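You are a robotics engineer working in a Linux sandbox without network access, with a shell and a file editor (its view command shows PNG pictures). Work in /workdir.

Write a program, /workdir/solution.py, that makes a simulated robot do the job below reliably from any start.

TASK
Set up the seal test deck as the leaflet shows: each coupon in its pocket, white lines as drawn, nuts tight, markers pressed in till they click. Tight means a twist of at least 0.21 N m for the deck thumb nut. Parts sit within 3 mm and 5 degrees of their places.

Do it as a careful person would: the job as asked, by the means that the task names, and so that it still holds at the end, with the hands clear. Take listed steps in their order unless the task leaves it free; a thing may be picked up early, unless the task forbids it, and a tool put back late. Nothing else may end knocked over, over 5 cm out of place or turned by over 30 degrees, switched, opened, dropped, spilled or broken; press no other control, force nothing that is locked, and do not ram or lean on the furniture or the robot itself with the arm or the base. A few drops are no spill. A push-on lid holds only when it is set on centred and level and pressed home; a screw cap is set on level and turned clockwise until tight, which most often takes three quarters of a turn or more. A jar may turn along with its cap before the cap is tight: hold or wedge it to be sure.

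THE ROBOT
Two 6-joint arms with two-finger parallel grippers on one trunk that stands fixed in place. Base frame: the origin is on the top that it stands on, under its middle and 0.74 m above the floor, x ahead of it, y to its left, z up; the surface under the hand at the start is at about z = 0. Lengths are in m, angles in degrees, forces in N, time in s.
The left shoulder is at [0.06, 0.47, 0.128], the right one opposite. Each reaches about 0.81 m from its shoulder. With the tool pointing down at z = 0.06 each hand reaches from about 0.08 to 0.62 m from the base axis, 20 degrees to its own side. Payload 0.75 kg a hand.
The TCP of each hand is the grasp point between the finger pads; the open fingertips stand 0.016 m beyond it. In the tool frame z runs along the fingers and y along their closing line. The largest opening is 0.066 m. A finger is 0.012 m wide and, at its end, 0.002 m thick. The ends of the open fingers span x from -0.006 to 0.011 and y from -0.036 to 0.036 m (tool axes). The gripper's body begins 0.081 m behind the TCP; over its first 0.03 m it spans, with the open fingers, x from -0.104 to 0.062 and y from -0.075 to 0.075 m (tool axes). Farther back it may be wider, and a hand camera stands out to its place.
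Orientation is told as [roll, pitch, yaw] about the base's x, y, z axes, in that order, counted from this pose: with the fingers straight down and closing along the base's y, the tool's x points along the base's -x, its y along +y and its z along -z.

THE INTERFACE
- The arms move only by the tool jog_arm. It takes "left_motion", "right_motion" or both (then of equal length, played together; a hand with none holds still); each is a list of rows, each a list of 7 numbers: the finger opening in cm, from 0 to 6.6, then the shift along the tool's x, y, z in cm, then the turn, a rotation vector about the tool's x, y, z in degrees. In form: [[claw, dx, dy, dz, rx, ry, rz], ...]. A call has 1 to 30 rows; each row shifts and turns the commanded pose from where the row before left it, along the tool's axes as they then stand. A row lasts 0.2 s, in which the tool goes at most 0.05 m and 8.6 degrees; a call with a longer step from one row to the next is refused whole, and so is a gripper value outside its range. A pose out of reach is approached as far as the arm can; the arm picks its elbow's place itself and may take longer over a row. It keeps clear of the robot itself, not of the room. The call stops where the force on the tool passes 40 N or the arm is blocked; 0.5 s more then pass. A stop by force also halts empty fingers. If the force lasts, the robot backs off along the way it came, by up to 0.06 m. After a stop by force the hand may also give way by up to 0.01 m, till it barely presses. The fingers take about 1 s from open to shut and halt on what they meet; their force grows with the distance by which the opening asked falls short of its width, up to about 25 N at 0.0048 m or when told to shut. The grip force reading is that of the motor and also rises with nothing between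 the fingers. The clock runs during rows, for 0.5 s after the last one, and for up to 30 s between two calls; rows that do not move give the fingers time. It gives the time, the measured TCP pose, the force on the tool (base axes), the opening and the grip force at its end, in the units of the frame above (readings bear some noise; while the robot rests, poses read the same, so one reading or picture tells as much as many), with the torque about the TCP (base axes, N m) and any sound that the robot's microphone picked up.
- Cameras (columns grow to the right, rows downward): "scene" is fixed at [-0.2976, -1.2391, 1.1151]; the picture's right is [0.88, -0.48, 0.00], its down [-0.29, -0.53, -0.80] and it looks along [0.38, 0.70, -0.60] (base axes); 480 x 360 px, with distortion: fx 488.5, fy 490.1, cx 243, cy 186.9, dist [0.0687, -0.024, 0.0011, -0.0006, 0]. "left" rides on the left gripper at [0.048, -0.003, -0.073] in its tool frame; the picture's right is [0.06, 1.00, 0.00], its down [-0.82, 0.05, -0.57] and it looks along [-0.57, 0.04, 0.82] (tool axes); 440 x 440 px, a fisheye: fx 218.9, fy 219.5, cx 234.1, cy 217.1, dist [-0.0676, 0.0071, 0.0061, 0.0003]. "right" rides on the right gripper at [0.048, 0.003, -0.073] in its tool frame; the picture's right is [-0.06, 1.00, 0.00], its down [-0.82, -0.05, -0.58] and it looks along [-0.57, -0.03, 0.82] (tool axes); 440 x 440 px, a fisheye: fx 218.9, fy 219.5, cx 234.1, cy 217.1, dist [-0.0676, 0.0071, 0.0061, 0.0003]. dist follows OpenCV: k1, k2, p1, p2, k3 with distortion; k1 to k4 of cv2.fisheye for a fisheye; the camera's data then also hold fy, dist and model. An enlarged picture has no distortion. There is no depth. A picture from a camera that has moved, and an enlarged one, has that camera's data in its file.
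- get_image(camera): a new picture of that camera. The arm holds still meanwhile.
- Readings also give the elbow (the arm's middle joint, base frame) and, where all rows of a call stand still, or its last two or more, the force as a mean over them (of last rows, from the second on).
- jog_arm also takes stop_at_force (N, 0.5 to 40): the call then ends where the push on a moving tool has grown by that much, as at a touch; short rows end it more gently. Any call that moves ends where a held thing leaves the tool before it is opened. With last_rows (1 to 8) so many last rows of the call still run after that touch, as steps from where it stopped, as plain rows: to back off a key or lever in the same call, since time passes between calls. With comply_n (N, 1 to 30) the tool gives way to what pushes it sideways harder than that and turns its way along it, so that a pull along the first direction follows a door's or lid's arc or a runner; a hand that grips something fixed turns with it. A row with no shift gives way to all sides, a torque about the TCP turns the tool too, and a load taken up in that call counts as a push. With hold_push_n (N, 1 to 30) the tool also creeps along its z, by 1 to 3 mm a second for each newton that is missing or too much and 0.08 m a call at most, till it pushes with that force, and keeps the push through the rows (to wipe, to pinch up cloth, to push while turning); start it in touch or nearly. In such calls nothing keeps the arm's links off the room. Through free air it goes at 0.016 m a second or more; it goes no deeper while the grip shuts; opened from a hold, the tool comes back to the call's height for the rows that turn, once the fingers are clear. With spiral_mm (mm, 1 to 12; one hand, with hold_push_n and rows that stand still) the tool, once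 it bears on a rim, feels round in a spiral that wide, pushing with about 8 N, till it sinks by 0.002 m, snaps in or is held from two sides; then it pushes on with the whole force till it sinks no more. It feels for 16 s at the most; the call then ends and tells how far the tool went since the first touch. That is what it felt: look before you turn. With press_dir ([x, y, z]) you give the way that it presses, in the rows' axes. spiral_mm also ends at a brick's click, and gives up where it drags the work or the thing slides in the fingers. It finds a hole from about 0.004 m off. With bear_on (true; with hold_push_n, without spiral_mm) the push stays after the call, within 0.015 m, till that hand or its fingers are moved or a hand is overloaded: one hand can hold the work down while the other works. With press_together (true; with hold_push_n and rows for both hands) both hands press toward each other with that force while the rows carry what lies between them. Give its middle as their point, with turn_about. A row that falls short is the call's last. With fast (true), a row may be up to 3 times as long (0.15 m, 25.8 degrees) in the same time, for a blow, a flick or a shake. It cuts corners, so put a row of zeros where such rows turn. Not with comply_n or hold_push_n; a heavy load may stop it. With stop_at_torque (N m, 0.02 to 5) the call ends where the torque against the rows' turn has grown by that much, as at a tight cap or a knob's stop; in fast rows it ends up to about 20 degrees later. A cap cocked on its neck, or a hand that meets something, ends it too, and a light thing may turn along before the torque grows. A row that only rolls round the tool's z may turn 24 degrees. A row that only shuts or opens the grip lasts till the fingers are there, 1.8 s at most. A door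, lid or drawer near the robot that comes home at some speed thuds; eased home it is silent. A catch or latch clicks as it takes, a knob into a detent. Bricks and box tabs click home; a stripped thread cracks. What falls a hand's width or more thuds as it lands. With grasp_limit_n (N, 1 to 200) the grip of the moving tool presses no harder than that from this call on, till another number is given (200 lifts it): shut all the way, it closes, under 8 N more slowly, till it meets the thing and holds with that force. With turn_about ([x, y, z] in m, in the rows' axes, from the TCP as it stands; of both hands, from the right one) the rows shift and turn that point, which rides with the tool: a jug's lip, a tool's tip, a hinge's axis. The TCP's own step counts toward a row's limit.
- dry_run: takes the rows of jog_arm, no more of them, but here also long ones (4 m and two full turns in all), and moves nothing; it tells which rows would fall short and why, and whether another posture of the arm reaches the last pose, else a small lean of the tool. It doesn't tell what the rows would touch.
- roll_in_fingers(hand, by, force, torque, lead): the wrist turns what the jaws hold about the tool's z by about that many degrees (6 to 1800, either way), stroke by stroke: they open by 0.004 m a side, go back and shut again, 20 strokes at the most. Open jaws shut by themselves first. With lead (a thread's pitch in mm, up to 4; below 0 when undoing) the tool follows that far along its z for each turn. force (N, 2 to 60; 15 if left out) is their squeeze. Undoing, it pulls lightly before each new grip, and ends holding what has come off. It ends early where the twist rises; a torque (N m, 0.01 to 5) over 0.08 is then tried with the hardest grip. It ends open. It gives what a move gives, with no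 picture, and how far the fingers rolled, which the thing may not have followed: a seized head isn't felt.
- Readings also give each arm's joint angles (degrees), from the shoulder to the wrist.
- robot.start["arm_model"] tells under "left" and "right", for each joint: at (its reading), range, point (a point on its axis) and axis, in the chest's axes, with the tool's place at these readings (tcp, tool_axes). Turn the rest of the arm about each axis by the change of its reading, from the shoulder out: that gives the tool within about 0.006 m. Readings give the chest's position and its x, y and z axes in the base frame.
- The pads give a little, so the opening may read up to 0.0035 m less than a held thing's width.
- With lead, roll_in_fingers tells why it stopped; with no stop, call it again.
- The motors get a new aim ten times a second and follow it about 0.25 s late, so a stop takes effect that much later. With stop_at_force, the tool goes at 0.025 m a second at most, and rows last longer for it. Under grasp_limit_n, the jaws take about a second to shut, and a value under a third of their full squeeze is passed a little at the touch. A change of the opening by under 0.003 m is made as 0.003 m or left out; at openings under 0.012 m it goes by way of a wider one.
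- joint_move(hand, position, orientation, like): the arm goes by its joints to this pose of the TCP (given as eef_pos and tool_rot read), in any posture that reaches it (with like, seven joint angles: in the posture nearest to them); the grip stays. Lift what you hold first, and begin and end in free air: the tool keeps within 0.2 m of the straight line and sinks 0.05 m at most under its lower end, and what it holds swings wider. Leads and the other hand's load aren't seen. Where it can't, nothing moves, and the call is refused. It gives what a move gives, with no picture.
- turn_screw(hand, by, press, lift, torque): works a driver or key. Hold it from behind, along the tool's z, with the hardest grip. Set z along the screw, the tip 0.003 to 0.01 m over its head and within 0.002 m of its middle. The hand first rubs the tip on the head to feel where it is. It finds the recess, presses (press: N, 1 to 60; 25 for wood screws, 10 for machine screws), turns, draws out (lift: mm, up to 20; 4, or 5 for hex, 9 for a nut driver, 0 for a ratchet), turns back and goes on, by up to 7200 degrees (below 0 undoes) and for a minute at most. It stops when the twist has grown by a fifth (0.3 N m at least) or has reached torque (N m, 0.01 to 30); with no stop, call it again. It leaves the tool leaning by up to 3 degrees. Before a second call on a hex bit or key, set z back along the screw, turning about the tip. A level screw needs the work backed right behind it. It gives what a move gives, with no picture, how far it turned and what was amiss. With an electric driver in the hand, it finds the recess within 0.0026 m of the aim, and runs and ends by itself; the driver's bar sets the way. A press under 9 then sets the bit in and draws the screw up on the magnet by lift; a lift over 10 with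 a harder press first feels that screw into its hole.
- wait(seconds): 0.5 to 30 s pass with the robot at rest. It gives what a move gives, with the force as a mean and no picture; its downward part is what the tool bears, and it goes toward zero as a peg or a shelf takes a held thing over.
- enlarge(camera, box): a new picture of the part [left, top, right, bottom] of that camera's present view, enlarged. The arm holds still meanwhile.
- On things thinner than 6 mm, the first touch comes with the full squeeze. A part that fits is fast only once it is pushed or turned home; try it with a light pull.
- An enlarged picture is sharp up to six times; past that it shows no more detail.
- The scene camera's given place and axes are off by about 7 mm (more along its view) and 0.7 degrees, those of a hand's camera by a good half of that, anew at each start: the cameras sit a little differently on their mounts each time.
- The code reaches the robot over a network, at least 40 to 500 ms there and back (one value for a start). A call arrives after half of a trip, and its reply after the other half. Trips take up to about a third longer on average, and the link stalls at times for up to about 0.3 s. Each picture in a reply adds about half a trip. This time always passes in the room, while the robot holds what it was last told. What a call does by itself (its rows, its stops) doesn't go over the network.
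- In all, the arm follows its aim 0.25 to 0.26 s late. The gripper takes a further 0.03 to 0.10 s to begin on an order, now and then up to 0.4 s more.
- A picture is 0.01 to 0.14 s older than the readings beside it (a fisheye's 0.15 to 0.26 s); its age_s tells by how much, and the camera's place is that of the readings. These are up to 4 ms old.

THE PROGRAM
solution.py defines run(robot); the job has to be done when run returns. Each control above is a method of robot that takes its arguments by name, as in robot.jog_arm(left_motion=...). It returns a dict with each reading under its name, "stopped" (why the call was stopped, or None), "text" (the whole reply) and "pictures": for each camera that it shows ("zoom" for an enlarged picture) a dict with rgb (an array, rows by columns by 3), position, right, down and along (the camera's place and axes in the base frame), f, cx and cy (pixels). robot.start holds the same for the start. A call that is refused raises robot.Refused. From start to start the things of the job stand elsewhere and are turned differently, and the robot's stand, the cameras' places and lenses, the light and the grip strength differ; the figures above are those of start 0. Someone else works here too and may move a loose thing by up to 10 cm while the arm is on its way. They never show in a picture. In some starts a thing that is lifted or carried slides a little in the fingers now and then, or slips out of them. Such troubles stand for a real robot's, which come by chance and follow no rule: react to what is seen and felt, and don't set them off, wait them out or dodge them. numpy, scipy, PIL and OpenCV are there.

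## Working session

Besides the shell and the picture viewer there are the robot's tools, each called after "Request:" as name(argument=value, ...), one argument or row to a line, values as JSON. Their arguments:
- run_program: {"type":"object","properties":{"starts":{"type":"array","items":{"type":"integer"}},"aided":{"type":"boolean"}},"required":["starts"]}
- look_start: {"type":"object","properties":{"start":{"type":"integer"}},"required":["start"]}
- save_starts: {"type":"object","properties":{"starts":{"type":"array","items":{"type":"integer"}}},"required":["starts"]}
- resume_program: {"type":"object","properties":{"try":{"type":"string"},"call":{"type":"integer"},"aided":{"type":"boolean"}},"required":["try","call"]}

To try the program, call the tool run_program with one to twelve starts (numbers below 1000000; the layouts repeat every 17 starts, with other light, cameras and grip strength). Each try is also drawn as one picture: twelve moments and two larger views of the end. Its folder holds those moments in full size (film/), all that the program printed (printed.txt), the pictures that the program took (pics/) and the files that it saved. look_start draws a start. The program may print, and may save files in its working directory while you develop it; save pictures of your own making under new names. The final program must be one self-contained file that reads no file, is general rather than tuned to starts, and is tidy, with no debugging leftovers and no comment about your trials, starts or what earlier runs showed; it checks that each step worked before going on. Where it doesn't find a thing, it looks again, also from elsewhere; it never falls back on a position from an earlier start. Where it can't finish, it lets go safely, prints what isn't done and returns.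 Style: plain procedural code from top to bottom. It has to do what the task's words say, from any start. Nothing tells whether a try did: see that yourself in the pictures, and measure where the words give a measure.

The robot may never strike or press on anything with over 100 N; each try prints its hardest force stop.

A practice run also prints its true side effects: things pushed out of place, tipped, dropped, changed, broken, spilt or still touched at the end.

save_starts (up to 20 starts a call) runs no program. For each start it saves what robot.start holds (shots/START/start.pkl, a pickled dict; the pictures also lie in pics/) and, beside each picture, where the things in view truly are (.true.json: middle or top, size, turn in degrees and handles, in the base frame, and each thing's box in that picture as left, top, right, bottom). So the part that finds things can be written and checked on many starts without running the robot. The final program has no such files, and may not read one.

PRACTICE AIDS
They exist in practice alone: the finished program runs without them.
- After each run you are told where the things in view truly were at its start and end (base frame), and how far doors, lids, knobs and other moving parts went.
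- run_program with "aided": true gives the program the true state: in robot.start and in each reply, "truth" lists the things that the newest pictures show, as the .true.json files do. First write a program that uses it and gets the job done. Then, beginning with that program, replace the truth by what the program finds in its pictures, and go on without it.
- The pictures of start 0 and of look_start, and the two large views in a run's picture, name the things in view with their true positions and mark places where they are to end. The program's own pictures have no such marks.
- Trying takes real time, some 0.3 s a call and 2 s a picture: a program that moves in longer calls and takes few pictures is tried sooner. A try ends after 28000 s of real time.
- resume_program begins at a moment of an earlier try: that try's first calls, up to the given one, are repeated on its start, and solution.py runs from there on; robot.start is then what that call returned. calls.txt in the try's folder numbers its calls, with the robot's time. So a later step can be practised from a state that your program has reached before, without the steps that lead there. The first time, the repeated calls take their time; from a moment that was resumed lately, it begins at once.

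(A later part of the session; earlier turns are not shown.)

Request:
run_program(
  starts=[63,64,65,66,67,68,69,70],
)

```text
start 63: the program ran to its end; ended at 1615 s after 823 calls; force stops 0; side effects: none; picture: runs/030_start63/film.png
truly, at the start (base frame, m): deck plate middle [0.395, -0.006, 0.021], turned -93.0 degrees; ramp coupon middle [0.62, 0.27, 0.02], turned -11.0 degrees; dome coupon middle [0.358, -0.349, 0.026], turned -87.0 degrees; barrel coupon middle [0.36, 0.289, 0.027], turned -90.0 degrees; step coupon middle [0.315, -0.266, 0.027], turned -15.0 degrees; groove coupon middle [0.233, -0.279, 0.026], turned -108.0 degrees; flat coupon middle [0.221, 0.268, 0.02], turned -170.0 degrees; ridge coupon middle [0.413, -0.242, 0.027], turned 145.0 degrees; cone coupon middle [0.385, 0.214, 0.027], turned -6.0 degrees; clamp bar middle [0.352, -0.425, 0.043], turned 3.0 degrees; deck thumb nut middle [0.457, 0.385, 0.022], turned 163.0 degrees; tracking marker middle [0.35, 0.426, 0.013], turned 124.0 degrees; deck thumb nut middle [0.275, 0.128, 0.014], turned -177.0 degrees; tracking marker middle [0.303, 0.254, 0.016], turned 122.0 degrees; coupon board middle [0.37, 0.299, 0.011], turned -90.0 degrees; clamp board middle [0.348, -0.34, 0.008], turned -87.0 degrees
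truly, at the end (base frame, m): deck plate middle [0.395, -0.006, 0.021], turned -93.0 degrees; ramp coupon middle [0.433, 0.08, 0.032], turned -93.0 degrees; dome coupon middle [0.431, 0.022, 0.03], turned 177.0 degrees; barrel coupon middle [0.427, -0.036, 0.031], turned 87.0 degrees; step coupon middle [0.424, -0.095, 0.031], turned -3.0 degrees; groove coupon middle [0.366, 0.083, 0.03], turned 87.0 degrees; flat coupon middle [0.362, 0.026, 0.027], turned 177.0 degrees; ridge coupon middle [0.359, -0.033, 0.031], turned 177.0 degrees; cone coupon middle [0.356, -0.09, 0.031], turned -93.0 degrees; clamp bar middle [0.396, -0.005, 0.047], turned -93.0 degrees; deck thumb nut middle [0.388, -0.147, 0.043], turned -148.0 degrees; tracking marker middle [0.456, 0.134, 0.042], turned 100.0 degrees; deck thumb nut middle [0.402, 0.136, 0.043], turned -12.0 degrees; tracking marker middle [0.334, -0.145, 0.042], turned -129.0 degrees; yellow hose plug middle [0.244, 0.492, 0.015], turned -179.0 degrees; teal t-shirt middle [0.353, -0.587, 0.036], its own corners (two of the hem, then the upper outer ends) [[0.358, -0.666, 0.005], [0.349, -0.594, 0.005], [0.451, -0.538, 0.005], [0.276, -0.642, 0.005]], the middle of its top edge [0.376, -0.503, 0.009], 20% lying open

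start 64: the program ran to its end; ended at 1347 s after 779 calls; force stops 0; side effects: none; picture: runs/030_start64/film.png
truly, at the start (base frame, m): deck plate middle [0.381, -0.013, 0.021], turned -92.0 degrees; ramp coupon middle [0.487, 0.309, 0.028], turned -50.0 degrees; dome coupon middle [0.365, -0.354, 0.026], turned -89.0 degrees; barrel coupon middle [0.36, 0.289, 0.027], turned -90.0 degrees; step coupon middle [0.34, -0.28, 0.027], turned -80.0 degrees; groove coupon middle [0.201, -0.342, 0.023], turned -122.0 degrees; flat coupon middle [0.252, 0.232, 0.023], turned 77.0 degrees; ridge coupon middle [0.196, -0.247, 0.023], turned 35.0 degrees; cone coupon middle [0.357, 0.382, 0.027], turned -169.0 degrees; clamp bar middle [0.383, -0.458, 0.038], turned 2.0 degrees; deck thumb nut middle [0.213, 0.127, 0.014], turned -148.0 degrees; tracking marker middle [0.302, 0.344, 0.016], turned -45.0 degrees; deck thumb nut middle [0.225, 0.411, 0.012], turned 145.0 degrees; tracking marker middle [0.195, 0.375, 0.008], turned -158.0 degrees; coupon board middle [0.37, 0.299, 0.011], turned -90.0 degrees; deck leaflet middle [0.62, 0.016, 0.133], turned -91.0 degrees
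truly, at the end (base frame, m): deck plate middle [0.38, -0.013, 0.021], turned -93.0 degrees; ramp coupon middle [0.417, 0.072, 0.032], turned -93.0 degrees; dome coupon middle [0.415, 0.014, 0.03], turned 177.0 degrees; barrel coupon middle [0.413, -0.043, 0.031], turned -93.0 degrees; step coupon middle [0.41, -0.102, 0.031], turned -2.0 degrees; groove coupon middle [0.35, 0.075, 0.03], turned 87.0 degrees; flat coupon middle [0.347, 0.018, 0.027], turned -3.0 degrees; ridge coupon middle [0.344, -0.041, 0.031], turned -3.0 degrees; cone coupon middle [0.342, -0.098, 0.031], turned -93.0 degrees; clamp bar middle [0.38, -0.013, 0.047], turned 87.0 degrees; deck thumb nut middle [0.386, 0.128, 0.043], turned 15.0 degrees; tracking marker middle [0.44, 0.126, 0.042], turned 77.0 degrees; deck thumb nut middle [0.373, -0.155, 0.043], turned -147.0 degrees; tracking marker middle [0.319, -0.153, 0.042], turned 53.0 degrees; yellow hose plug middle [0.282, 0.492, 0.015], turned -178.0 degrees; red hose plug middle [0.316, 0.492, 0.015], turned 0.0 degrees

start 65: the program ran to its end; ended at 1306 s after 793 calls; force stops 0; side effects: none; picture: runs/030_start65/film.png
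truly, at the start (base frame, m): deck plate middle [0.387, -0.012, 0.021], turned -88.0 degrees; ramp coupon middle [0.109, 0.291, 0.02], turned -99.0 degrees; dome coupon middle [0.38, -0.334, 0.026], turned -90.0 degrees; barrel coupon middle [0.36, 0.289, 0.027], turned -90.0 degrees; step coupon middle [0.373, -0.253, 0.027], turned 28.0 degrees; groove coupon middle [0.3, -0.334, 0.026], turned 0.0 degrees; flat coupon middle [0.527, 0.294, 0.019], turned 41.0 degrees; ridge coupon middle [0.483, -0.266, 0.027], turned 28.0 degrees; cone coupon middle [0.619, 0.279, 0.019], turned 61.0 degrees; clamp bar middle [0.198, -0.265, 0.027], turned -90.0 degrees; deck thumb nut middle [0.243, 0.295, 0.022], turned -128.0 degrees; tracking marker middle [0.273, 0.203, 0.016], turned -172.0 degrees; deck thumb nut middle [0.329, 0.405, 0.022], turned -85.0 degrees; tracking marker middle [0.443, 0.3, 0.016], turned 107.0 degrees; deck leaflet middle [0.612, -0.002, 0.133], turned -89.0 degrees; coupon board middle [0.37, 0.299, 0.011], turned -90.0 degrees
truly, at the end (base frame, m): deck plate middle [0.386, -0.013, 0.021], turned -89.0 degrees; ramp coupon middle [0.417, 0.074, 0.032], turned -89.0 degrees; dome coupon middle [0.419, 0.017, 0.03], turned 91.0 degrees; barrel coupon middle [0.42, -0.041, 0.031], turned -89.0 degrees; step coupon middle [0.422, -0.099, 0.031], turned 1.0 degrees; groove coupon middle [0.35, 0.073, 0.03], turned -89.0 degrees; flat coupon middle [0.351, 0.016, 0.027], turned -89.0 degrees; ridge coupon middle [0.352, -0.043, 0.031], turned -179.0 degrees; cone coupon middle [0.353, -0.1, 0.031], turned 1.0 degrees; clamp bar middle [0.386, -0.013, 0.047], turned 91.0 degrees; deck thumb nut middle [0.383, 0.129, 0.043], turned 157.0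 degrees; tracking marker middle [0.437, 0.13, 0.042], turned 60.0 degrees; deck thumb nut middle [0.389, -0.155, 0.043], turned 132.0 degrees; tracking marker middle [0.335, -0.156, 0.042], turned -37.0 degrees; red hose plug middle [0.316, 0.492, 0.015], turned 0.0 degrees; yellow hose plug middle [0.282, 0.492, 0.015], turned -178.0 degrees

start 66: the program ran to its end; ended at 1377 s after 795 calls; force stops 0; side effects: none; picture: runs/030_start66/film.png
truly, at the start (base frame, m): deck plate middle [0.378, -0.009, 0.021], turned -91.0 degrees; ramp coupon middle [0.359, 0.37, 0.028], turned -128.0 degrees; dome coupon middle [0.38, -0.334, 0.026], turned -90.0 degrees; barrel coupon middle [0.36, 0.289, 0.027], turned -90.0 degrees; step coupon middle [0.338, -0.261, 0.027], turned 150.0 degrees; groove coupon middle [0.212, -0.268, 0.022], turned -42.0 degrees; flat coupon middle [0.281, 0.343, 0.023], turned 154.0 degrees; ridge coupon middle [0.426, -0.223, 0.027], turned 162.0 degrees; cone coupon middle [0.477, 0.307, 0.027], turned -63.0 degrees; clamp bar middle [0.37, -0.409, 0.043], turned 0.0 degrees; deck thumb nut middle [0.178, 0.159, 0.014], turned 7.0 degrees; deck thumb nut middle [0.227, 0.161, 0.014], turned -83.0 degrees; tracking marker middle [0.301, 0.247, 0.016], turned -156.0 degrees; deck leaflet middle [0.613, -0.006, 0.133], turned -92.0 degrees; coupon board middle [0.37, 0.299, 0.011], turned -90.0 degrees; clamp board middle [0.37, -0.324, 0.008], turned -90.0 degrees
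truly, at the end (base frame, m): deck plate middle [0.378, -0.009, 0.021], turned -91.0 degrees; ramp coupon middle [0.413, 0.078, 0.032], turned -91.0 degrees; dome coupon middle [0.412, 0.019, 0.03], turned -1.0 degrees; barrel coupon middle [0.411, -0.038, 0.031], turned -91.0 degrees; step coupon middle [0.41, -0.097, 0.031], turned -1.0 degrees; groove coupon middle [0.346, 0.078, 0.03], turned -91.0 degrees; flat coupon middle [0.344, 0.021, 0.027], turned 89.0 degrees; ridge coupon middle [0.343, -0.038, 0.031], turned -1.0 degrees; cone coupon middle [0.342, -0.095, 0.031], turned -91.0 degrees; clamp bar middle [0.379, -0.009, 0.047], turned -91.0 degrees; deck thumb nut middle [0.376, -0.151, 0.043], turned 71.0 degrees; tracking marker middle [0.322, -0.15, 0.042], turned -155.0 degrees; deck thumb nut middle [0.38, 0.133, 0.043], turned -54.0 degrees; tracking marker middle [0.434, 0.132, 0.042], turned 60.0 degrees; teal t-shirt middle [0.353, -0.587, 0.036], its own corners (two of the hem, then the upper outer ends) [[0.358, -0.666, 0.005], [0.349, -0.594, 0.005], [0.451, -0.538, 0.005], [0.276, -0.642, 0.005]], the middle of its top edge [0.376, -0.503, 0.009], 20% lying open; soft goods tote middle [0.362, -0.59, 0.045], turned -90.0 degrees

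start 67: the program ran to its end; ended at 1399 s after 813 calls; force stops 0; side effects: none; picture: runs/030_start67/film.png
truly, at the start (base frame, m): deck plate middle [0.399, -0.014, 0.021], turned -89.0 degrees; ramp coupon middle [0.605, 0.3, 0.02], turned 18.0 degrees; dome coupon middle [0.367, -0.345, 0.026], turned -87.0 degrees; barrel coupon middle [0.36, 0.289, 0.027], turned -90.0 degrees; step coupon middle [0.194, -0.241, 0.023], turned 51.0 degrees; groove coupon middle [0.246, -0.348, 0.026], turned -23.0 degrees; flat coupon middle [0.25, 0.168, 0.021], turned -176.0 degrees; ridge coupon middle [0.443, -0.23, 0.027], turned 102.0 degrees; cone coupon middle [0.291, 0.418, 0.027], turned 31.0 degrees; clamp bar middle [0.361, -0.421, 0.043], turned 3.0 degrees; deck thumb nut middle [0.378, 0.233, 0.022], turned 137.0 degrees; tracking marker middle [0.463, 0.332, 0.016], turned 138.0 degrees; deck thumb nut middle [0.356, 0.377, 0.022], turned -89.0 degrees; tracking marker middle [0.527, 0.288, 0.008], turned 30.0 degrees; coupon board middle [0.37, 0.299, 0.011], turned -90.0 degrees; clamp board middle [0.357, -0.336, 0.008], turned -87.0 degrees
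truly, at the end (base frame, m): deck plate middle [0.399, -0.014, 0.021], turned -89.0 degrees; ramp coupon middle [0.431, 0.074, 0.032], turned -89.0 degrees; dome coupon middle [0.432, 0.015, 0.03], turned -179.0 degrees; barrel coupon middle [0.432, -0.042, 0.031], turned 91.0 degrees; step coupon middle [0.433, -0.101, 0.031], turned 1.0 degrees; groove coupon middle [0.363, 0.072, 0.03], turned -89.0 degrees; flat coupon middle [0.364, 0.015, 0.027], turned -89.0 degrees; ridge coupon middle [0.365, -0.044, 0.031], turned 1.0 degrees; cone coupon middle [0.365, -0.101, 0.031], turned -179.0 degrees; clamp bar middle [0.398, -0.015, 0.047], turned -89.0 degrees; deck thumb nut middle [0.397, 0.128, 0.043], turned 92.0 degrees; tracking marker middle [0.451, 0.129, 0.042], turned 80.0 degrees; deck thumb nut middle [0.401, -0.156, 0.043], turned 126.0 degrees; tracking marker middle [0.347, -0.157, 0.042], turned 5.0 degrees; red hose plug middle [0.316, 0.492, 0.015], turned 0.0 degrees; teal t-shirt middle [0.353, -0.587, 0.036], its own corners (two of the hem, then the upper outer ends) [[0.357, -0.667, 0.005], [0.349, -0.594, 0.005], [0.451, -0.538, 0.005], [0.276, -0.642, 0.005]], the middle of its top edge [0.376, -0.503, 0.009], 20% lying open

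start 68: the program ran to its end; ended at 1379 s after 759 calls; force stops 0; side effects: none; picture: runs/030_start68/film.png
truly, at the start (base frame, m): deck plate middle [0.38, -0.016, 0.021], turned -87.0 degrees; ramp coupon middle [0.318, 0.436, 0.025], turned -94.0 degrees; dome coupon middle [0.365, -0.339, 0.026], turned -90.0 degrees; barrel coupon middle [0.36, 0.289, 0.027], turned -90.0 degrees; step coupon middle [0.382, -0.251, 0.027], turned 75.0 degrees; groove coupon middle [0.3, -0.257, 0.026], turned 101.0 degrees; flat coupon middle [0.439, 0.325, 0.023], turned -32.0 degrees; ridge coupon middle [0.229, -0.269, 0.027], turned 170.0 degrees; cone coupon middle [0.291, 0.198, 0.027], turned 152.0 degrees; clamp bar middle [0.356, -0.414, 0.043], turned 0.0 degrees; deck thumb nut middle [0.551, 0.285, 0.014], turned 168.0 degrees; tracking marker middle [0.248, 0.367, 0.016], turned -156.0 degrees; deck thumb nut middle [0.187, 0.185, 0.014], turned -32.0 degrees; tracking marker middle [0.478, 0.386, 0.016], turned -50.0 degrees; coupon board middle [0.37, 0.299, 0.011], turned -90.0 degrees; deck leaflet middle [0.618, -0.002, 0.133], turned -88.0 degrees
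truly, at the end (base frame, m): deck plate middle [0.378, -0.017, 0.021], turned -88.0 degrees; ramp coupon middle [0.409, 0.071, 0.032], turned -88.0 degrees; dome coupon middle [0.41, 0.013, 0.03], turned -88.0 degrees; barrel coupon middle [0.413, -0.045, 0.031], turned -88.0 degrees; step coupon middle [0.415, -0.103, 0.031], turned 2.0 degrees; groove coupon middle [0.34, 0.068, 0.03], turned 92.0 degrees; flat coupon middle [0.342, 0.011, 0.027], turned -88.0 degrees; ridge coupon middle [0.345, -0.048, 0.031], turned -178.0 degrees; cone coupon middle [0.347, -0.105, 0.031], turned 2.0 degrees; clamp bar middle [0.377, -0.018, 0.047], turned -88.0 degrees; deck thumb nut middle [0.383, -0.159, 0.043], turned 175.0 degrees; tracking marker middle [0.329, -0.161, 0.042], turned 174.0 degrees; deck thumb nut middle [0.373, 0.125, 0.043], turned 152.0 degrees; tracking marker middle [0.427, 0.127, 0.042], turned 67.0 degrees; yellow hose plug middle [0.282, 0.492, 0.015], turned -178.0 degrees; red hose plug middle [0.316, 0.492, 0.015], turned 0.0 degrees

start 69: the program ran to its end; ended at 1309 s after 815 calls; force stops 0; side effects: none; picture: runs/030_start69/film.png
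truly, at the start (base frame, m): deck plate middle [0.396, 0.042, 0.021], turned -92.0 degrees; ramp coupon middle [0.563, 0.349, 0.02], turned 3.0 degrees; dome coupon middle [0.38, -0.284, 0.026], turned -90.0 degrees; barrel coupon middle [0.36, 0.339, 0.027], turned -90.0 degrees; step coupon middle [0.374, -0.168, 0.027], turned 13.0 degrees; groove coupon middle [0.179, -0.168, 0.018], turned 172.0 degrees; flat coupon middle [0.639, 0.405, 0.015], turned 46.0 degrees; ridge coupon middle [0.223, -0.25, 0.024], turned -120.0 degrees; cone coupon middle [0.253, 0.408, 0.027], turned 38.0 degrees; clamp bar middle [0.328, -0.392, 0.035], turned 178.0 degrees; deck thumb nut middle [0.162, 0.203, 0.014], turned -4.0 degrees; tracking marker middle [0.354, 0.477, 0.012], turned -141.0 degrees; deck thumb nut middle [0.209, 0.199, 0.014], turned 95.0 degrees; tracking marker middle [0.243, 0.302, 0.015], turned -104.0 degrees; coupon board middle [0.37, 0.349, 0.011], turned -90.0 degrees; clamp board middle [0.37, -0.274, 0.008], turned -90.0 degrees
truly, at the end (base frame, m): deck plate middle [0.396, 0.042, 0.021], turned -92.0 degrees; ramp coupon middle [0.433, 0.128, 0.032], turned -92.0 degrees; dome coupon middle [0.432, 0.07, 0.03], turned 88.0 degrees; barrel coupon middle [0.429, 0.012, 0.031], turned -92.0 degrees; step coupon middle [0.427, -0.047, 0.031], turned -2.0 degrees; groove coupon middle [0.365, 0.13, 0.03], turned 88.0 degrees; flat coupon middle [0.363, 0.073, 0.027], turned -92.0 degrees; ridge coupon middle [0.361, 0.014, 0.031], turned 178.0 degrees; cone coupon middle [0.359, -0.043, 0.031], turned 178.0 degrees; clamp bar middle [0.396, 0.041, 0.047], turned -92.0 degrees; deck thumb nut middle [0.402, 0.184, 0.043], turned -155.0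 degrees; tracking marker middle [0.337, -0.098, 0.042], turned -156.0 degrees; deck thumb nut middle [0.391, -0.1, 0.043], turned 161.0 degrees; tracking marker middle [0.456, 0.182, 0.042], turned -171.0 degrees; teal t-shirt middle [0.353, -0.537, 0.036], its own corners (two of the hem, then the upper outer ends) [[0.357, -0.617, 0.005], [0.349, -0.544, 0.005], [0.451, -0.488, 0.005], [0.276, -0.592, 0.005]], the middle of its top edge [0.376, -0.453, 0.009], 20% lying open; red hose plug middle [0.316, 0.542, 0.015], turned 0.0 degrees

start 70: the program ran to its end; ended at 1527 s after 807 calls; force stops 0; side effects: none; picture: runs/030_start70/film.png
truly, at the start (base frame, m): deck plate middle [0.375, -0.013, 0.021], turned -94.0 degrees; ramp coupon middle [0.489, 0.375, 0.028], turned 64.0 degrees; dome coupon middle [0.38, -0.334, 0.026], turned -90.0 degrees; barrel coupon middle [0.36, 0.289, 0.027], turned -90.0 degrees; step coupon middle [0.449, -0.336, 0.027], turned 19.0 degrees; groove coupon middle [0.205, -0.236, 0.018], turned -170.0 degrees; flat coupon middle [0.343, 0.4, 0.023], turned 164.0 degrees; ridge coupon middle [0.299, -0.273, 0.027], turned -43.0 degrees; cone coupon middle [0.528, 0.268, 0.023], turned -101.0 degrees; clamp bar middle [0.37, -0.409, 0.043], turned 0.0 degrees; deck thumb nut middle [0.207, 0.157, 0.014], turned -123.0 degrees; tracking marker middle [0.266, 0.259, 0.016], turned 43.0 degrees; deck thumb nut middle [0.139, 0.184, 0.014], turned -23.0 degrees; tracking marker middle [0.414, 0.445, 0.008], turned 112.0 degrees; coupon board middle [0.37, 0.299, 0.011], turned -90.0 degrees; clamp board middle [0.37, -0.324, 0.008], turned -90.0 degrees
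truly, at the end (base frame, m): deck plate middle [0.375, -0.013, 0.021], turned -94.0 degrees; ramp coupon middle [0.415, 0.072, 0.032], turned -94.0 degrees; dome coupon middle [0.41, 0.013, 0.03], turned 86.0 degrees; barrel coupon middle [0.407, -0.044, 0.031], turned -94.0 degrees; step coupon middle [0.402, -0.103, 0.031], turned -4.0 degrees; groove coupon middle [0.347, 0.076, 0.03], turned 86.0 degrees; flat coupon middle [0.343, 0.019, 0.027], turned 176.0 degrees; ridge coupon middle [0.339, -0.04, 0.031], turned -4.0 degrees; cone coupon middle [0.334, -0.097, 0.031], turned 176.0 degrees; clamp bar middle [0.374, -0.014, 0.047], turned -94.0 degrees; deck thumb nut middle [0.385, 0.129, 0.043], turned 41.0 degrees; tracking marker middle [0.439, 0.125, 0.042], turned 76.0 degrees; deck thumb nut middle [0.364, -0.154, 0.043], turned -82.0 degrees; tracking marker middle [0.31, -0.15, 0.042], turned -8.0 degrees; teal t-shirt middle [0.353, -0.587, 0.036], its own corners (two of the hem, then the upper outer ends) [[0.358, -0.666, 0.005], [0.349, -0.594, 0.005], [0.451, -0.538, 0.005], [0.276, -0.642, 0.005]], the middle of its top edge [0.376, -0.503, 0.009], 20% lying open; soft goods tote middle [0.362, -0.59, 0.045], turned -90.0 degrees
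```

```bash
cd /workdir; export OMP_NUM_THREADS=1 OPENBLAS_NUM_THREADS=1 && cp -r src old/src_1350 && python3 sm.py 030; for s in 63 64 65 66 67 68 69 70; do echo == $s; cat runs/030_start$s/printed.txt | tail -3; W=140 ./lg 030_start$s 0 3000 'LOST|no way|stop|moved|spiral'; done
```

```text
030_start63 |ramp:L>20 |ramp:L1 spiral@115 (-3.1 0.6 2.2) |dome:R18 (-2.1 0.5 3.1) |barr:L20 INSP1.06/57@146 |barr:L19 spiral@169 (-5.9 0.8 1.6) |step:R1 spiral@193 (-0.6 0.7 2.4) |flat:L9 (1.0 0.7 0.3) |groo:R20 (-1.0 0.1 1.5) |ridg:R0 (0.6 0.6 1.0) |cone:L20 spiral@300 (-0.4 1.0 2.0) |bar:R10 u (0.3 0.9 0.2) |nut:L1 r92 7r r146 t20 t27 t23 t22 t25 t25 t21 t26 |nut:L>3 |nut:R0 r183 7r r48 t19 t22 t25 t23 t32 |mark:L32 spiral@761 p12 *snap* p16 |mark:L>13 |mark:R43 INSP0.91/40@796 |mark:R31 p12 *snap* p16 wall 2170 
030_start64 |ramp:L0 (0.4 0.4 0.2) |dome:R9 (-1.7 0.7 4.5) |barr:L20 (-0.3 0.6 0.5) |step:R1 (-0.1 0.3 1.4) |flat:L3 (0.8 0.6 2.4) |groo:R17 spiral@242 (-6.3 0.7 1.3) |ridg:R9 (-0.1 0.7 0.6) |cone:L20 u (0.1 0.6 0.7) |bar:R12 (0.0 0.4 0.5) |nut:L2 r93 7r r131 t31 t25 t28 t31 |nut:L>15 INSP0.91/13@479 |nut:L>20 |nut:L>54 |nut:R0 r174 7r r48 t33 t31 t34 t41 |mark:L30 p12 *snap* p16 |mark:L>10 |mark:R30 p12 *snap* p16 wall 1784 
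030_start65 |ramp:L10 (0.7 0.4 1.4) |dome:R9 (-1.7 0.8 4.5) |barr:L19 (-5.8 0.4 2.5) |step:R2 (-4.1 0.9 0.9) |flat:L6 (1.0 0.6 0.6) |groo:R20 (-1.3 0.3 2.5) |ridg:R2 spiral@240 (0.7 0.7 0.1) |cone:L32 spiral@268 (0.6 0.7 0.3) |bar:R2 (0.4 1.0 1.0) |nut:L3 r94 7r r143 t29 t27 t26 t29 t28 t29 t29 t29 |nut:L>8 |nut:R0 r187 7r r40 t25 t24 t26 t28 t29 t30 |mark:L41 spiral@728 p12 *snap* p16 |mark:L>15 |mark:R30 INSP0.66/68@760 |mark:L>19 INSP0.84/46@765 |mark:R37 p12 *snap* p16 wall 1868 
030_start66 |ramp:L0 (0.2 0.6 0.5) |dome:R19 (-1.0 0.8 3.3) |barr:L19 INSP1.11/44@125 |barr:L20 (0.1 0.5 0.6) |step:R1 (0.8 0.6 1.2) |flat:L2 (1.1 0.7 0.4) |groo:R15 (-5.5 0.4 0.7) |ridg:R0 spiral@247 (0.2 0.8 0.3) |cone:L19 (0.9 0.7 0.6) |bar:R10 (0.1 1.0 0.1) |nut:L2 r92 7r r139 t19 t22 t25 t27 t26 t24 t29 t28 |nut:L>7 |nut:R0 r184 7r r44 t22 t20 t22 t25 t25 t25 t30 |mark:L35 p12 *snap* p16 |mark:L>14 |mark:R42 p12 *snap* p16 wall 1975 
030_start67 |ramp:L1 (-3.0 0.5 1.8) |dome:R20 (-1.1 0.8 3.5) |barr:L20 u (-5.9 0.8 1.5) |step:R8 INSP0.43/70@170 FIND@217 |step:R1 spiral@238 (0.2 0.4 2.2) |flat:L15 (1.0 0.6 0.6) |groo:R20 (-1.8 0.8 1.3) |ridg:R1 spiral@337 (0.5 0.6 1.1) |cone:L30 |cone:L29 |cone:L19 (0.8 0.6 0.3) |bar:R10 spiral@413 (6.0 2.6 0.9) (0.6 1.0 0.2) |nut:L4 r95 7r r125 t32 t36 t36 t42 |nut:L>7 |nut:R0 r190 7r r34 t31 t32 t38 t40 |mark:L40 p12 *snap* p16 |mark:L>11 |mark:R36 p12 *snap* p16 wall 1744 
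030_start68 |ramp:L11 (-0.5 0.5 1.9) |dome:R7 INSP1.05/50@101 |dome:R9 (-1.7 0.8 3.7) |barr:L20 spiral@152 (-6.0 0.8 0.8) |step:R1 spiral@176 HOLD0.68/4/0@181 (0.1 0.5 0.6) |flat:L2 (0.7 0.8 0.2) |groo:R19 (-0.0 0.9 2.5) |ridg:R2 (0.6 0.7 0.6) |cone:L20 (0.7 0.5 0.9) |bar:R1 u (0.7 1.3 0.1) |nut:L6 r97 7r r128 t32 t29 t29 t28 |nut:L>27 INSP0.89/23@496 |nut:L>55 |nut:R>53 INSP0.92/11@522 |nut:R>43 |nut:R1 r186 7r r38 t25 t40 t38 t32 |mark:L29 p12 *snap* p16 |mark:L>12 INSP0.95/45@708 |mark:L>12 |mark:R36 p12 *snap* p16 wall 1721 
030_start69 |ramp:L1 INSP0.51/48@74 |ramp:L>20 INSP1.13/30@78 |ramp:L>30 |ramp:L1 spiral@131 spiral@143 (-1.8 0.8 3.8) |dome:R29 HOLD0.76/4/2@162 INSP0.84/10@175 (-8.8 1.5 6.0) (-0.9 0.8 2.4) |barr:L9 (-1.1 1.1 1.0) |step:R1 spiral@232 (1.0 0.7 0.9) |flat:L5 (1.0 0.5 0.4) |groo:R31 HOLD0.66/8/1@291 INSP0.91/10@307 (-9.9 0.4 3.8) (-0.5 1.2 2.5) |ridg:R11 (0.9 0.7 0.3) |cone:L9 (0.2 0.9 1.8) |bar:R29 (0.1 0.9 0.3) |nut:L2 r91 7r r138 t29 t28 t30 t30 |nut:L>11 |nut:R0 r181 7r r45 t27 t37 t28 t28 |mark:L39 HOLD0.61/5/4@721 p12 *snap* p16 |mark:L>4 |mark:L43 INSP0.90/12@744 |mark:L28 |mark:L29 |mark:L24 |mark:L36 deck0.4 p12 *snap* p16 wall 1710 
030_start70 |ramp:L1 HOLD0.71/7/0@91 (-5.1 0.9 2.0) |dome:R9 spiral@127 (-1.4 0.6 2.8) |barr:L19 (0.1 0.6 0.5) |step:R0 STOP RIGHT STOPPED IN ROW 15 (RIGHT HAND@173 LOST STEP [ 0.403 -0.101  0.071] 0.0@173 FIND@223 |step:R14 spiral@240 (0.4 0.6 0.7) |flat:L1 (0.9 1.2 5.7) (1.1 0.7 0.2) |groo:R21 (-5.7 0.7 1.7) |ridg:R1 (0.1 0.7 0.7) |cone:L9 (1.3 0.7 0.2) |bar:R2 (5.7 2.7 0.9) (0.6 1.0 0.0) |nut:L2 spiral@430 r92 7r r138 t27 t31 t37 t30 |nut:L>10 |nut:R0 r181 7r r49 t29 t27 t28 t31 |mark:L28 p12 *snap* p16 |mark:L>14 |mark:L>12 HOLD0.66/4/0@767 |mark:R37 p12 *snap* p16 wall 1877 
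== 63
[115 263s p42] > jog_arm ['the left tool went since the first touch: [-0.0035, 0.0026, -0.0072]', 'stopped in row 8 (left hand): it sank and
[115 263s p42] at spiral [-1.3 0.8 0.1] [-1.5 -1.2 0.2] [-0.9 0.1 2.4] 0.0329
[169 372s p56] > jog_arm ['the left tool went since the first touch: [-0.0018, 0.0023, -0.0065]', 'stopped in row 8 (left hand): it sank and
[169 372s p56] at spiral [-1.1 0.5 -0.1] [-1.3 -1. 0.3] [-0.7 0.8 0.4] 0.0329
[193 423s p62] > jog_arm ['the right tool went since the first touch: [-0.0017, -0.0035, -0.0054]', 'stopped in row 8 (right hand): it sank 
[193 423s p62] at spiral [-0.9 -2.7 0.4] [ 1.2 -1.5 -0.3] [0.6 0.8 3.6] 0.033
[300 628s p86] > jog_arm ['the left tool went since the first touch: [-0.0014, 0.002, -0.0063]', 'stopped in row 8 (left hand): it sank and 
[300 628s p86] at spiral [-1.3 0.6 -0.5] [-1.3 -0.2 0.1] [-2.4 2.2 -0.7] 0.0329
[411 852s p104] > jog_arm ['stopped in row 8 (left hand): the torque grew by the amount asked; the commanded pose is now the measured one']
[644 1275s p112] > jog_arm ['stopped in row 4 (right hand): the torque grew by the amount asked; the commanded pose is now the measured one'
[761 1474s p118] > jog_arm ['the left tool went since the first touch: [-0.0015, 0.0023, -0.0055]', 'stopped in row 8 (left hand): it sank a
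[761 1474s p118] at spiral [-0.2 0.2 1.3] [-2.1 -1.7 0.6] [0.1 1.1 3.3] 0.0127
== 64
[242 432s p68] > jog_arm ['the right tool went since the first touch: [-0.0005, -0.0006, -0.006]', 'stopped in row 8 (right hand): it sank a
[242 432s p68] at spiral [ 0.1 0.3 -0.7] [ 0.8 -0.4 -0.1] [0.6 0.7 4.5] 0.0332
[396 709s p100] > jog_arm ['stopped in row 8 (left hand): the torque grew by the amount asked; the commanded pose is now the measured one']
[612 1066s p114] > jog_arm ['stopped in row 3 (right hand): the torque grew by the amount asked; the commanded pose is now the measured one'
== 65
[240 424s p74] at spiral [ 0.4 0. -1.1] [ 1.7 -0.9 0.2] [-0.8 -3.6 6.5] 0.033
[268 473s p80] > jog_arm ['the left tool went since the first touch: [-0.0017, 0.0022, -0.0059]', 'stopped in row 8 (left hand): it sank and
[268 473s p80] at spiral [-0. 0.3 0.6] [-1.8 -2. -0.2] [-2.3 0.6 -1.1] 0.033
[361 641s p95] > jog_arm ['stopped in row 8 (left hand): the torque grew by the amount asked; the commanded pose is now the measured one']
[591 983s p103] > jog_arm ['stopped in row 3 (right hand): the torque grew by the amount asked; the commanded pose is now the measured one']
[728 1174s p109] > jog_arm ['the left tool went since the first touch: [-0.003, 0.0054, -0.0058]', 'stopped in row 8 (left hand): it sank an
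[728 1174s p109] at spiral [0.3 0.5 1. ] [-2.3 -1.4 0.4] [-1.4 1. 1.8] 0.0126
== 66
[247 452s p76] > jog_arm ['the right tool went since the first touch: [-0.0034, -0.0025, -0.0073]', 'stopped in row 8 (right hand): it sank 
[247 452s p76] at spiral [-1. 0.6 -0.8] [ 1.8 0.2 -0.2] [0.2 1.6 1.2] 0.0329
[376 690s p97] > jog_arm ['stopped in row 8 (left hand): the torque grew by the amount asked; the commanded pose is now the measured one']
[587 1039s p105] > jog_arm ['stopped in row 3 (right hand): the torque grew by the amount asked; the commanded pose is now the measured one'
== 67
[238 459s p82] > jog_arm ['the right tool went since the first touch: [-0.0002, -0.0029, -0.0058]', 'stopped in row 8 (right hand): it sank 
[238 459s p82] at spiral [ 0.4 -2.8 -0.3] [ 0.3 -1.7 -0.1] [0.8 1.2 3.6] 0.0328
[337 611s p100] > jog_arm ['the right tool went since the first touch: [-0.0027, -0.005, -0.007]', 'stopped in row 8 (right hand): it sank a
[337 611s p100] at spiral [ 0.5 -0.2 0.4] [ 1.5 -1.7 -0.3] [ 0. -0.5 1.2] 0.0328
[413 730s p118] > jog_arm ['the right tool went since the first touch: [-0.0014, -0.0022, -0.019]', 'stopped in row 8 (right hand): it sank 
[413 730s p118] at spiral [ 0. -1.7 0.2] [ 1. -0.7 -0.3] [-1.7 -1.3 -1.8] 0.0136
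[491 868s p129] > jog_arm ['stopped in row 7 (left hand): the torque grew by the amount asked; the commanded pose is now the measured one']
[653 1126s p137] > jog_arm ['stopped in row 3 (right hand): the torque grew by the amount asked; the commanded pose is now the measured one'
== 68
[152 297s p52] > jog_arm ['the left tool went since the first touch: [-0.0006, 0.0011, -0.0058]', 'stopped in row 8 (left hand): it sank and
[152 297s p52] at spiral [-0.5 0.4 0.3] [-1.3 -0.5 0. ] [ 0.7 -0.6 0.2] 0.0328
[176 356s p58] at spiral [-0.5 0.8 3.9] [-0.7 -0.6 -1.3] [ 0.9 -8.1 10.6] 0.0328
[413 764s p102] > jog_arm ['stopped in row 8 (left hand): the torque grew by the amount asked; the commanded pose is now the measured one']
[605 1107s p118] > jog_arm ['stopped in row 4 (right hand): the torque grew by the amount asked; the commanded pose is now the measured one'
== 69
[131 251s p46] at spiral [5.9 1. 7.4] [-0.5 -1.1 0.8] [-6.1 3.2 9.3] 0.0328
[143 274s p48] > jog_arm ['the left tool went since the first touch: [-0.0035, 0.0024, -0.0073]', 'stopped in row 8 (left hand): it sank and
[143 274s p48] at spiral [-1.5 0.5 0. ] [-0.7 -1.1 -0.1] [ 0.5 -2. 3.6] 0.0328
[232 407s p68] > jog_arm ['the right tool went since the first touch: [-0.0007, -0.0015, -0.0061]', 'stopped in row 8 (right hand): it sank 
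[232 407s p68] at spiral [-0.7 -0.9 -0.9] [ 0.6 -0.1 0.3] [-1.2 -1.5 -0.1] 0.0328
[466 770s p112] > jog_arm ['stopped in row 7 (left hand): the torque grew by the amount asked; the commanded pose is now the measured one']
[628 1027s p120] > jog_arm ['stopped in row 3 (right hand): the torque grew by the amount asked; the commanded pose is now the measured one'
== 70
[127 267s p44] > jog_arm ['the right tool went since the first touch: [-0.0017, -0.0014, -0.0065]', 'stopped in row 8 (right hand): it sank 
[127 267s p44] at spiral [-0.3 0.1 -0.7] [ 0.6 -0.6 -0.3] [-0.3 -1.1 -0.4] 0.0328
[173 348s p54] > jog_arm ['stopped in row 15 (right hand): the held thing left the tool; the commanded pose is now the measured one']
[173 348s p54] stop right stopped in row 15 (right hand): the held thing left the tool; the commanded pose is now the measured one ['stopped
[173 348s p54] LOST step [ 0.403 -0.101 0.071] 0.0
[240 509s p80] at spiral [ 0.7 -0.9 2.2] [2.7 0.2 2.6] [-2.1 9.8 5.7] 0.0328
[430 827s p124] > jog_arm ['the left tool went since the first touch: [-0.0021, 0.0035, -0.0041]', 'stopped in row 8 (left hand): it sank an
[430 827s p124] at spiral [ 0.9 -0.4 6.9] [-0.8 -0.8 -0. ] [-0.5 -0.3 0.4] 0.0275
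[475 929s p124] > jog_arm ['stopped in row 8 (left hand): the torque grew by the amount asked; the commanded pose is now the measured one']
[637 1210s p132] > jog_arm ['stopped in row 4 (right hand): the torque grew by the amount asked; the commanded pose is now the measured one'
```

```bash
cd /workdir && export OMP_NUM_THREADS=1 OPENBLAS_NUM_THREADS=1 && W=170 ./lg 030_start67 343 385 '===|inspect|grasp|shut|settle|stop'; echo; W=170 ./lg 030_start69 725 815 '===|inspect|grasp|shut|stop|set down|hold|deck|line'
```

```text
[347 624s p104] inspect cone 1.01 ([0.7, 1.3, 1.3], 'turned 1.1 tilt 0.3')
[348 627s p104] settle [ 0.7 -0.5 -0.7] [0.03 0.1 0.06]
[349 629s p104] settle [-0.7 0.9 -0.5] [ 0.23 -0.32 0.4 ]
[350 630s p104] settle [ 0.4 0.4 -0.2] [-0.02 -0.26 -0. ]
[350 630s p104] at grasp [-0.4 -0.4 0.2] [ 1.1 -0.5 0.1] 0.045
[351 631s p104] shut 0.0395
[352 633s p104] settle [ 0.2 -0. 0. ] [0. 0. 0.]
[354 636s p104] === cone left final 2.8 lean 29 grasp 17
[358 641s p106] inspect cone 1.02 ([0.3, 2.9, -0.4], 'turned 14.0 tilt 13.8')
[358 641s p106] === cone left final 2.7 lean 19 grasp 5
[362 647s p108] inspect cone 1.05 ([-1.2, 1.9, 0.4], 'turned 0.7 tilt 13.8')
[363 649s p108] settle [-1.4 1.7 -0.8] [-0.05 0.02 0.08]
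[364 650s p108] settle [-0.7 0.8 0.2] [-0.27 0.01 0.22]
[365 652s p108] settle [-0.4 -0.8 -0.4] [ 0.07 -0.02 -0.06]
[365 652s p108] at grasp [0.4 0.8 0.4] [-0.5 -0.4 1.5] 0.045
[366 654s p108] shut 0.0328
[372 667s p110] settle [-2.6 -2.8 1.1] [-0.23 0.01 0.04]
[373 669s p110] settle [1.2 0.5 1.1] [-0.03 0.02 0.35]
[374 670s p110] settle [1. 0.7 1. ] [-0.02 -0.06 0.09]
[375 671s p110] settle [1. 0.7 0.9] [-0.02 -0.06 0.09]
[376 672s p110] settle [1. 0.7 0.8] [-0.02 -0.06 0.09]
[377 673s p110] settle [1.1 0.5 1. ] [-0.02 -0.06 0.1 ]
[378 674s p110] settle [0.4 0.1 2.2] [-0.12 0.11 0. ]
[382 682s p110] settle [ 0.5 -0. -0.2] [ 0. -0.09 0.05]

[735 1174s p126] === marker left relay 9.7 lean 4 grasp 16
[740 1185s p128] inspect marker 0.87 ([-1.0, 5.0, 9.4], 'turned 17.2 tilt 86.5')
[740 1185s p128] === marker left final 7.7 lean 43 grasp 2
[744 1192s p130] inspect marker 0.9 ([2.4, -2.2, -11.9], 'turned 20.5 tilt 66.0')
[744 1192s p130] === marker left final 6.9 lean 28 grasp 0
[748 1198s p132] inspect marker 0.96 ([-1.5, 1.6, 4.2], 'turned 7.0 tilt 73.0')
[752 1205s p132] at grasp [ 2.8 -0.1 4.3] [ 3.9 -1.9 19. ] 0.028
[752 1205s p132] shut 0.028
[758 1213s p132] === marker left final 8.0 lean 29 grasp 2
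[762 1218s p134] inspect marker 0.98 ([-1.7, 0.4, -0.0], 'turned 3.1 tilt 74.2')
[765 1224s p134] at grasp [ 1.4 -0.6 4.7] [-2.7 -1.4 14.9] 0.028
[765 1224s p134] shut 0.0283
[770 1231s p134] === marker left final 8.8 lean 24 grasp 4
[774 1236s p136] inspect marker 0.97 ([-0.3, 0.3, -0.2], 'turned 3.1 tilt 73.7')
[777 1242s p136] at grasp [-1. -0.4 4.4] [ 1. -0.1 13.9] 0.028
[777 1242s p136] shut 0.0281
[783 1250s p136] === marker left final 9.2 lean 36 grasp 0
[787 1255s p138] inspect marker 0.95 ([-0.2, 0.7, 0.4], 'turned 4.5 tilt 74.2')
[793 1264s p138] at grasp [-0.5 0.4 1.6] [ 1.8 -0.2 11.1] 0.028
[794 1265s p138] shut 0.0126
[795 1267s p138] line up marker 1.4
[799 1278s p140] deck 0.59 [0.4 0.4 0.5] [-0.2 0.1 0.3]
[801 1278s p142] deck 0.4 [-1. 0.3 1.1] [ 0.4 0.7 -0.1]
[801 1278s p142] hold 0.6 [ 0.6 0.1 -1.7] [ 0.1 0.5 -0.1] w 0.0126 [(0.56), (0.56), (0.55), (0.56), (0.56), (0.56), (0.56)]
```

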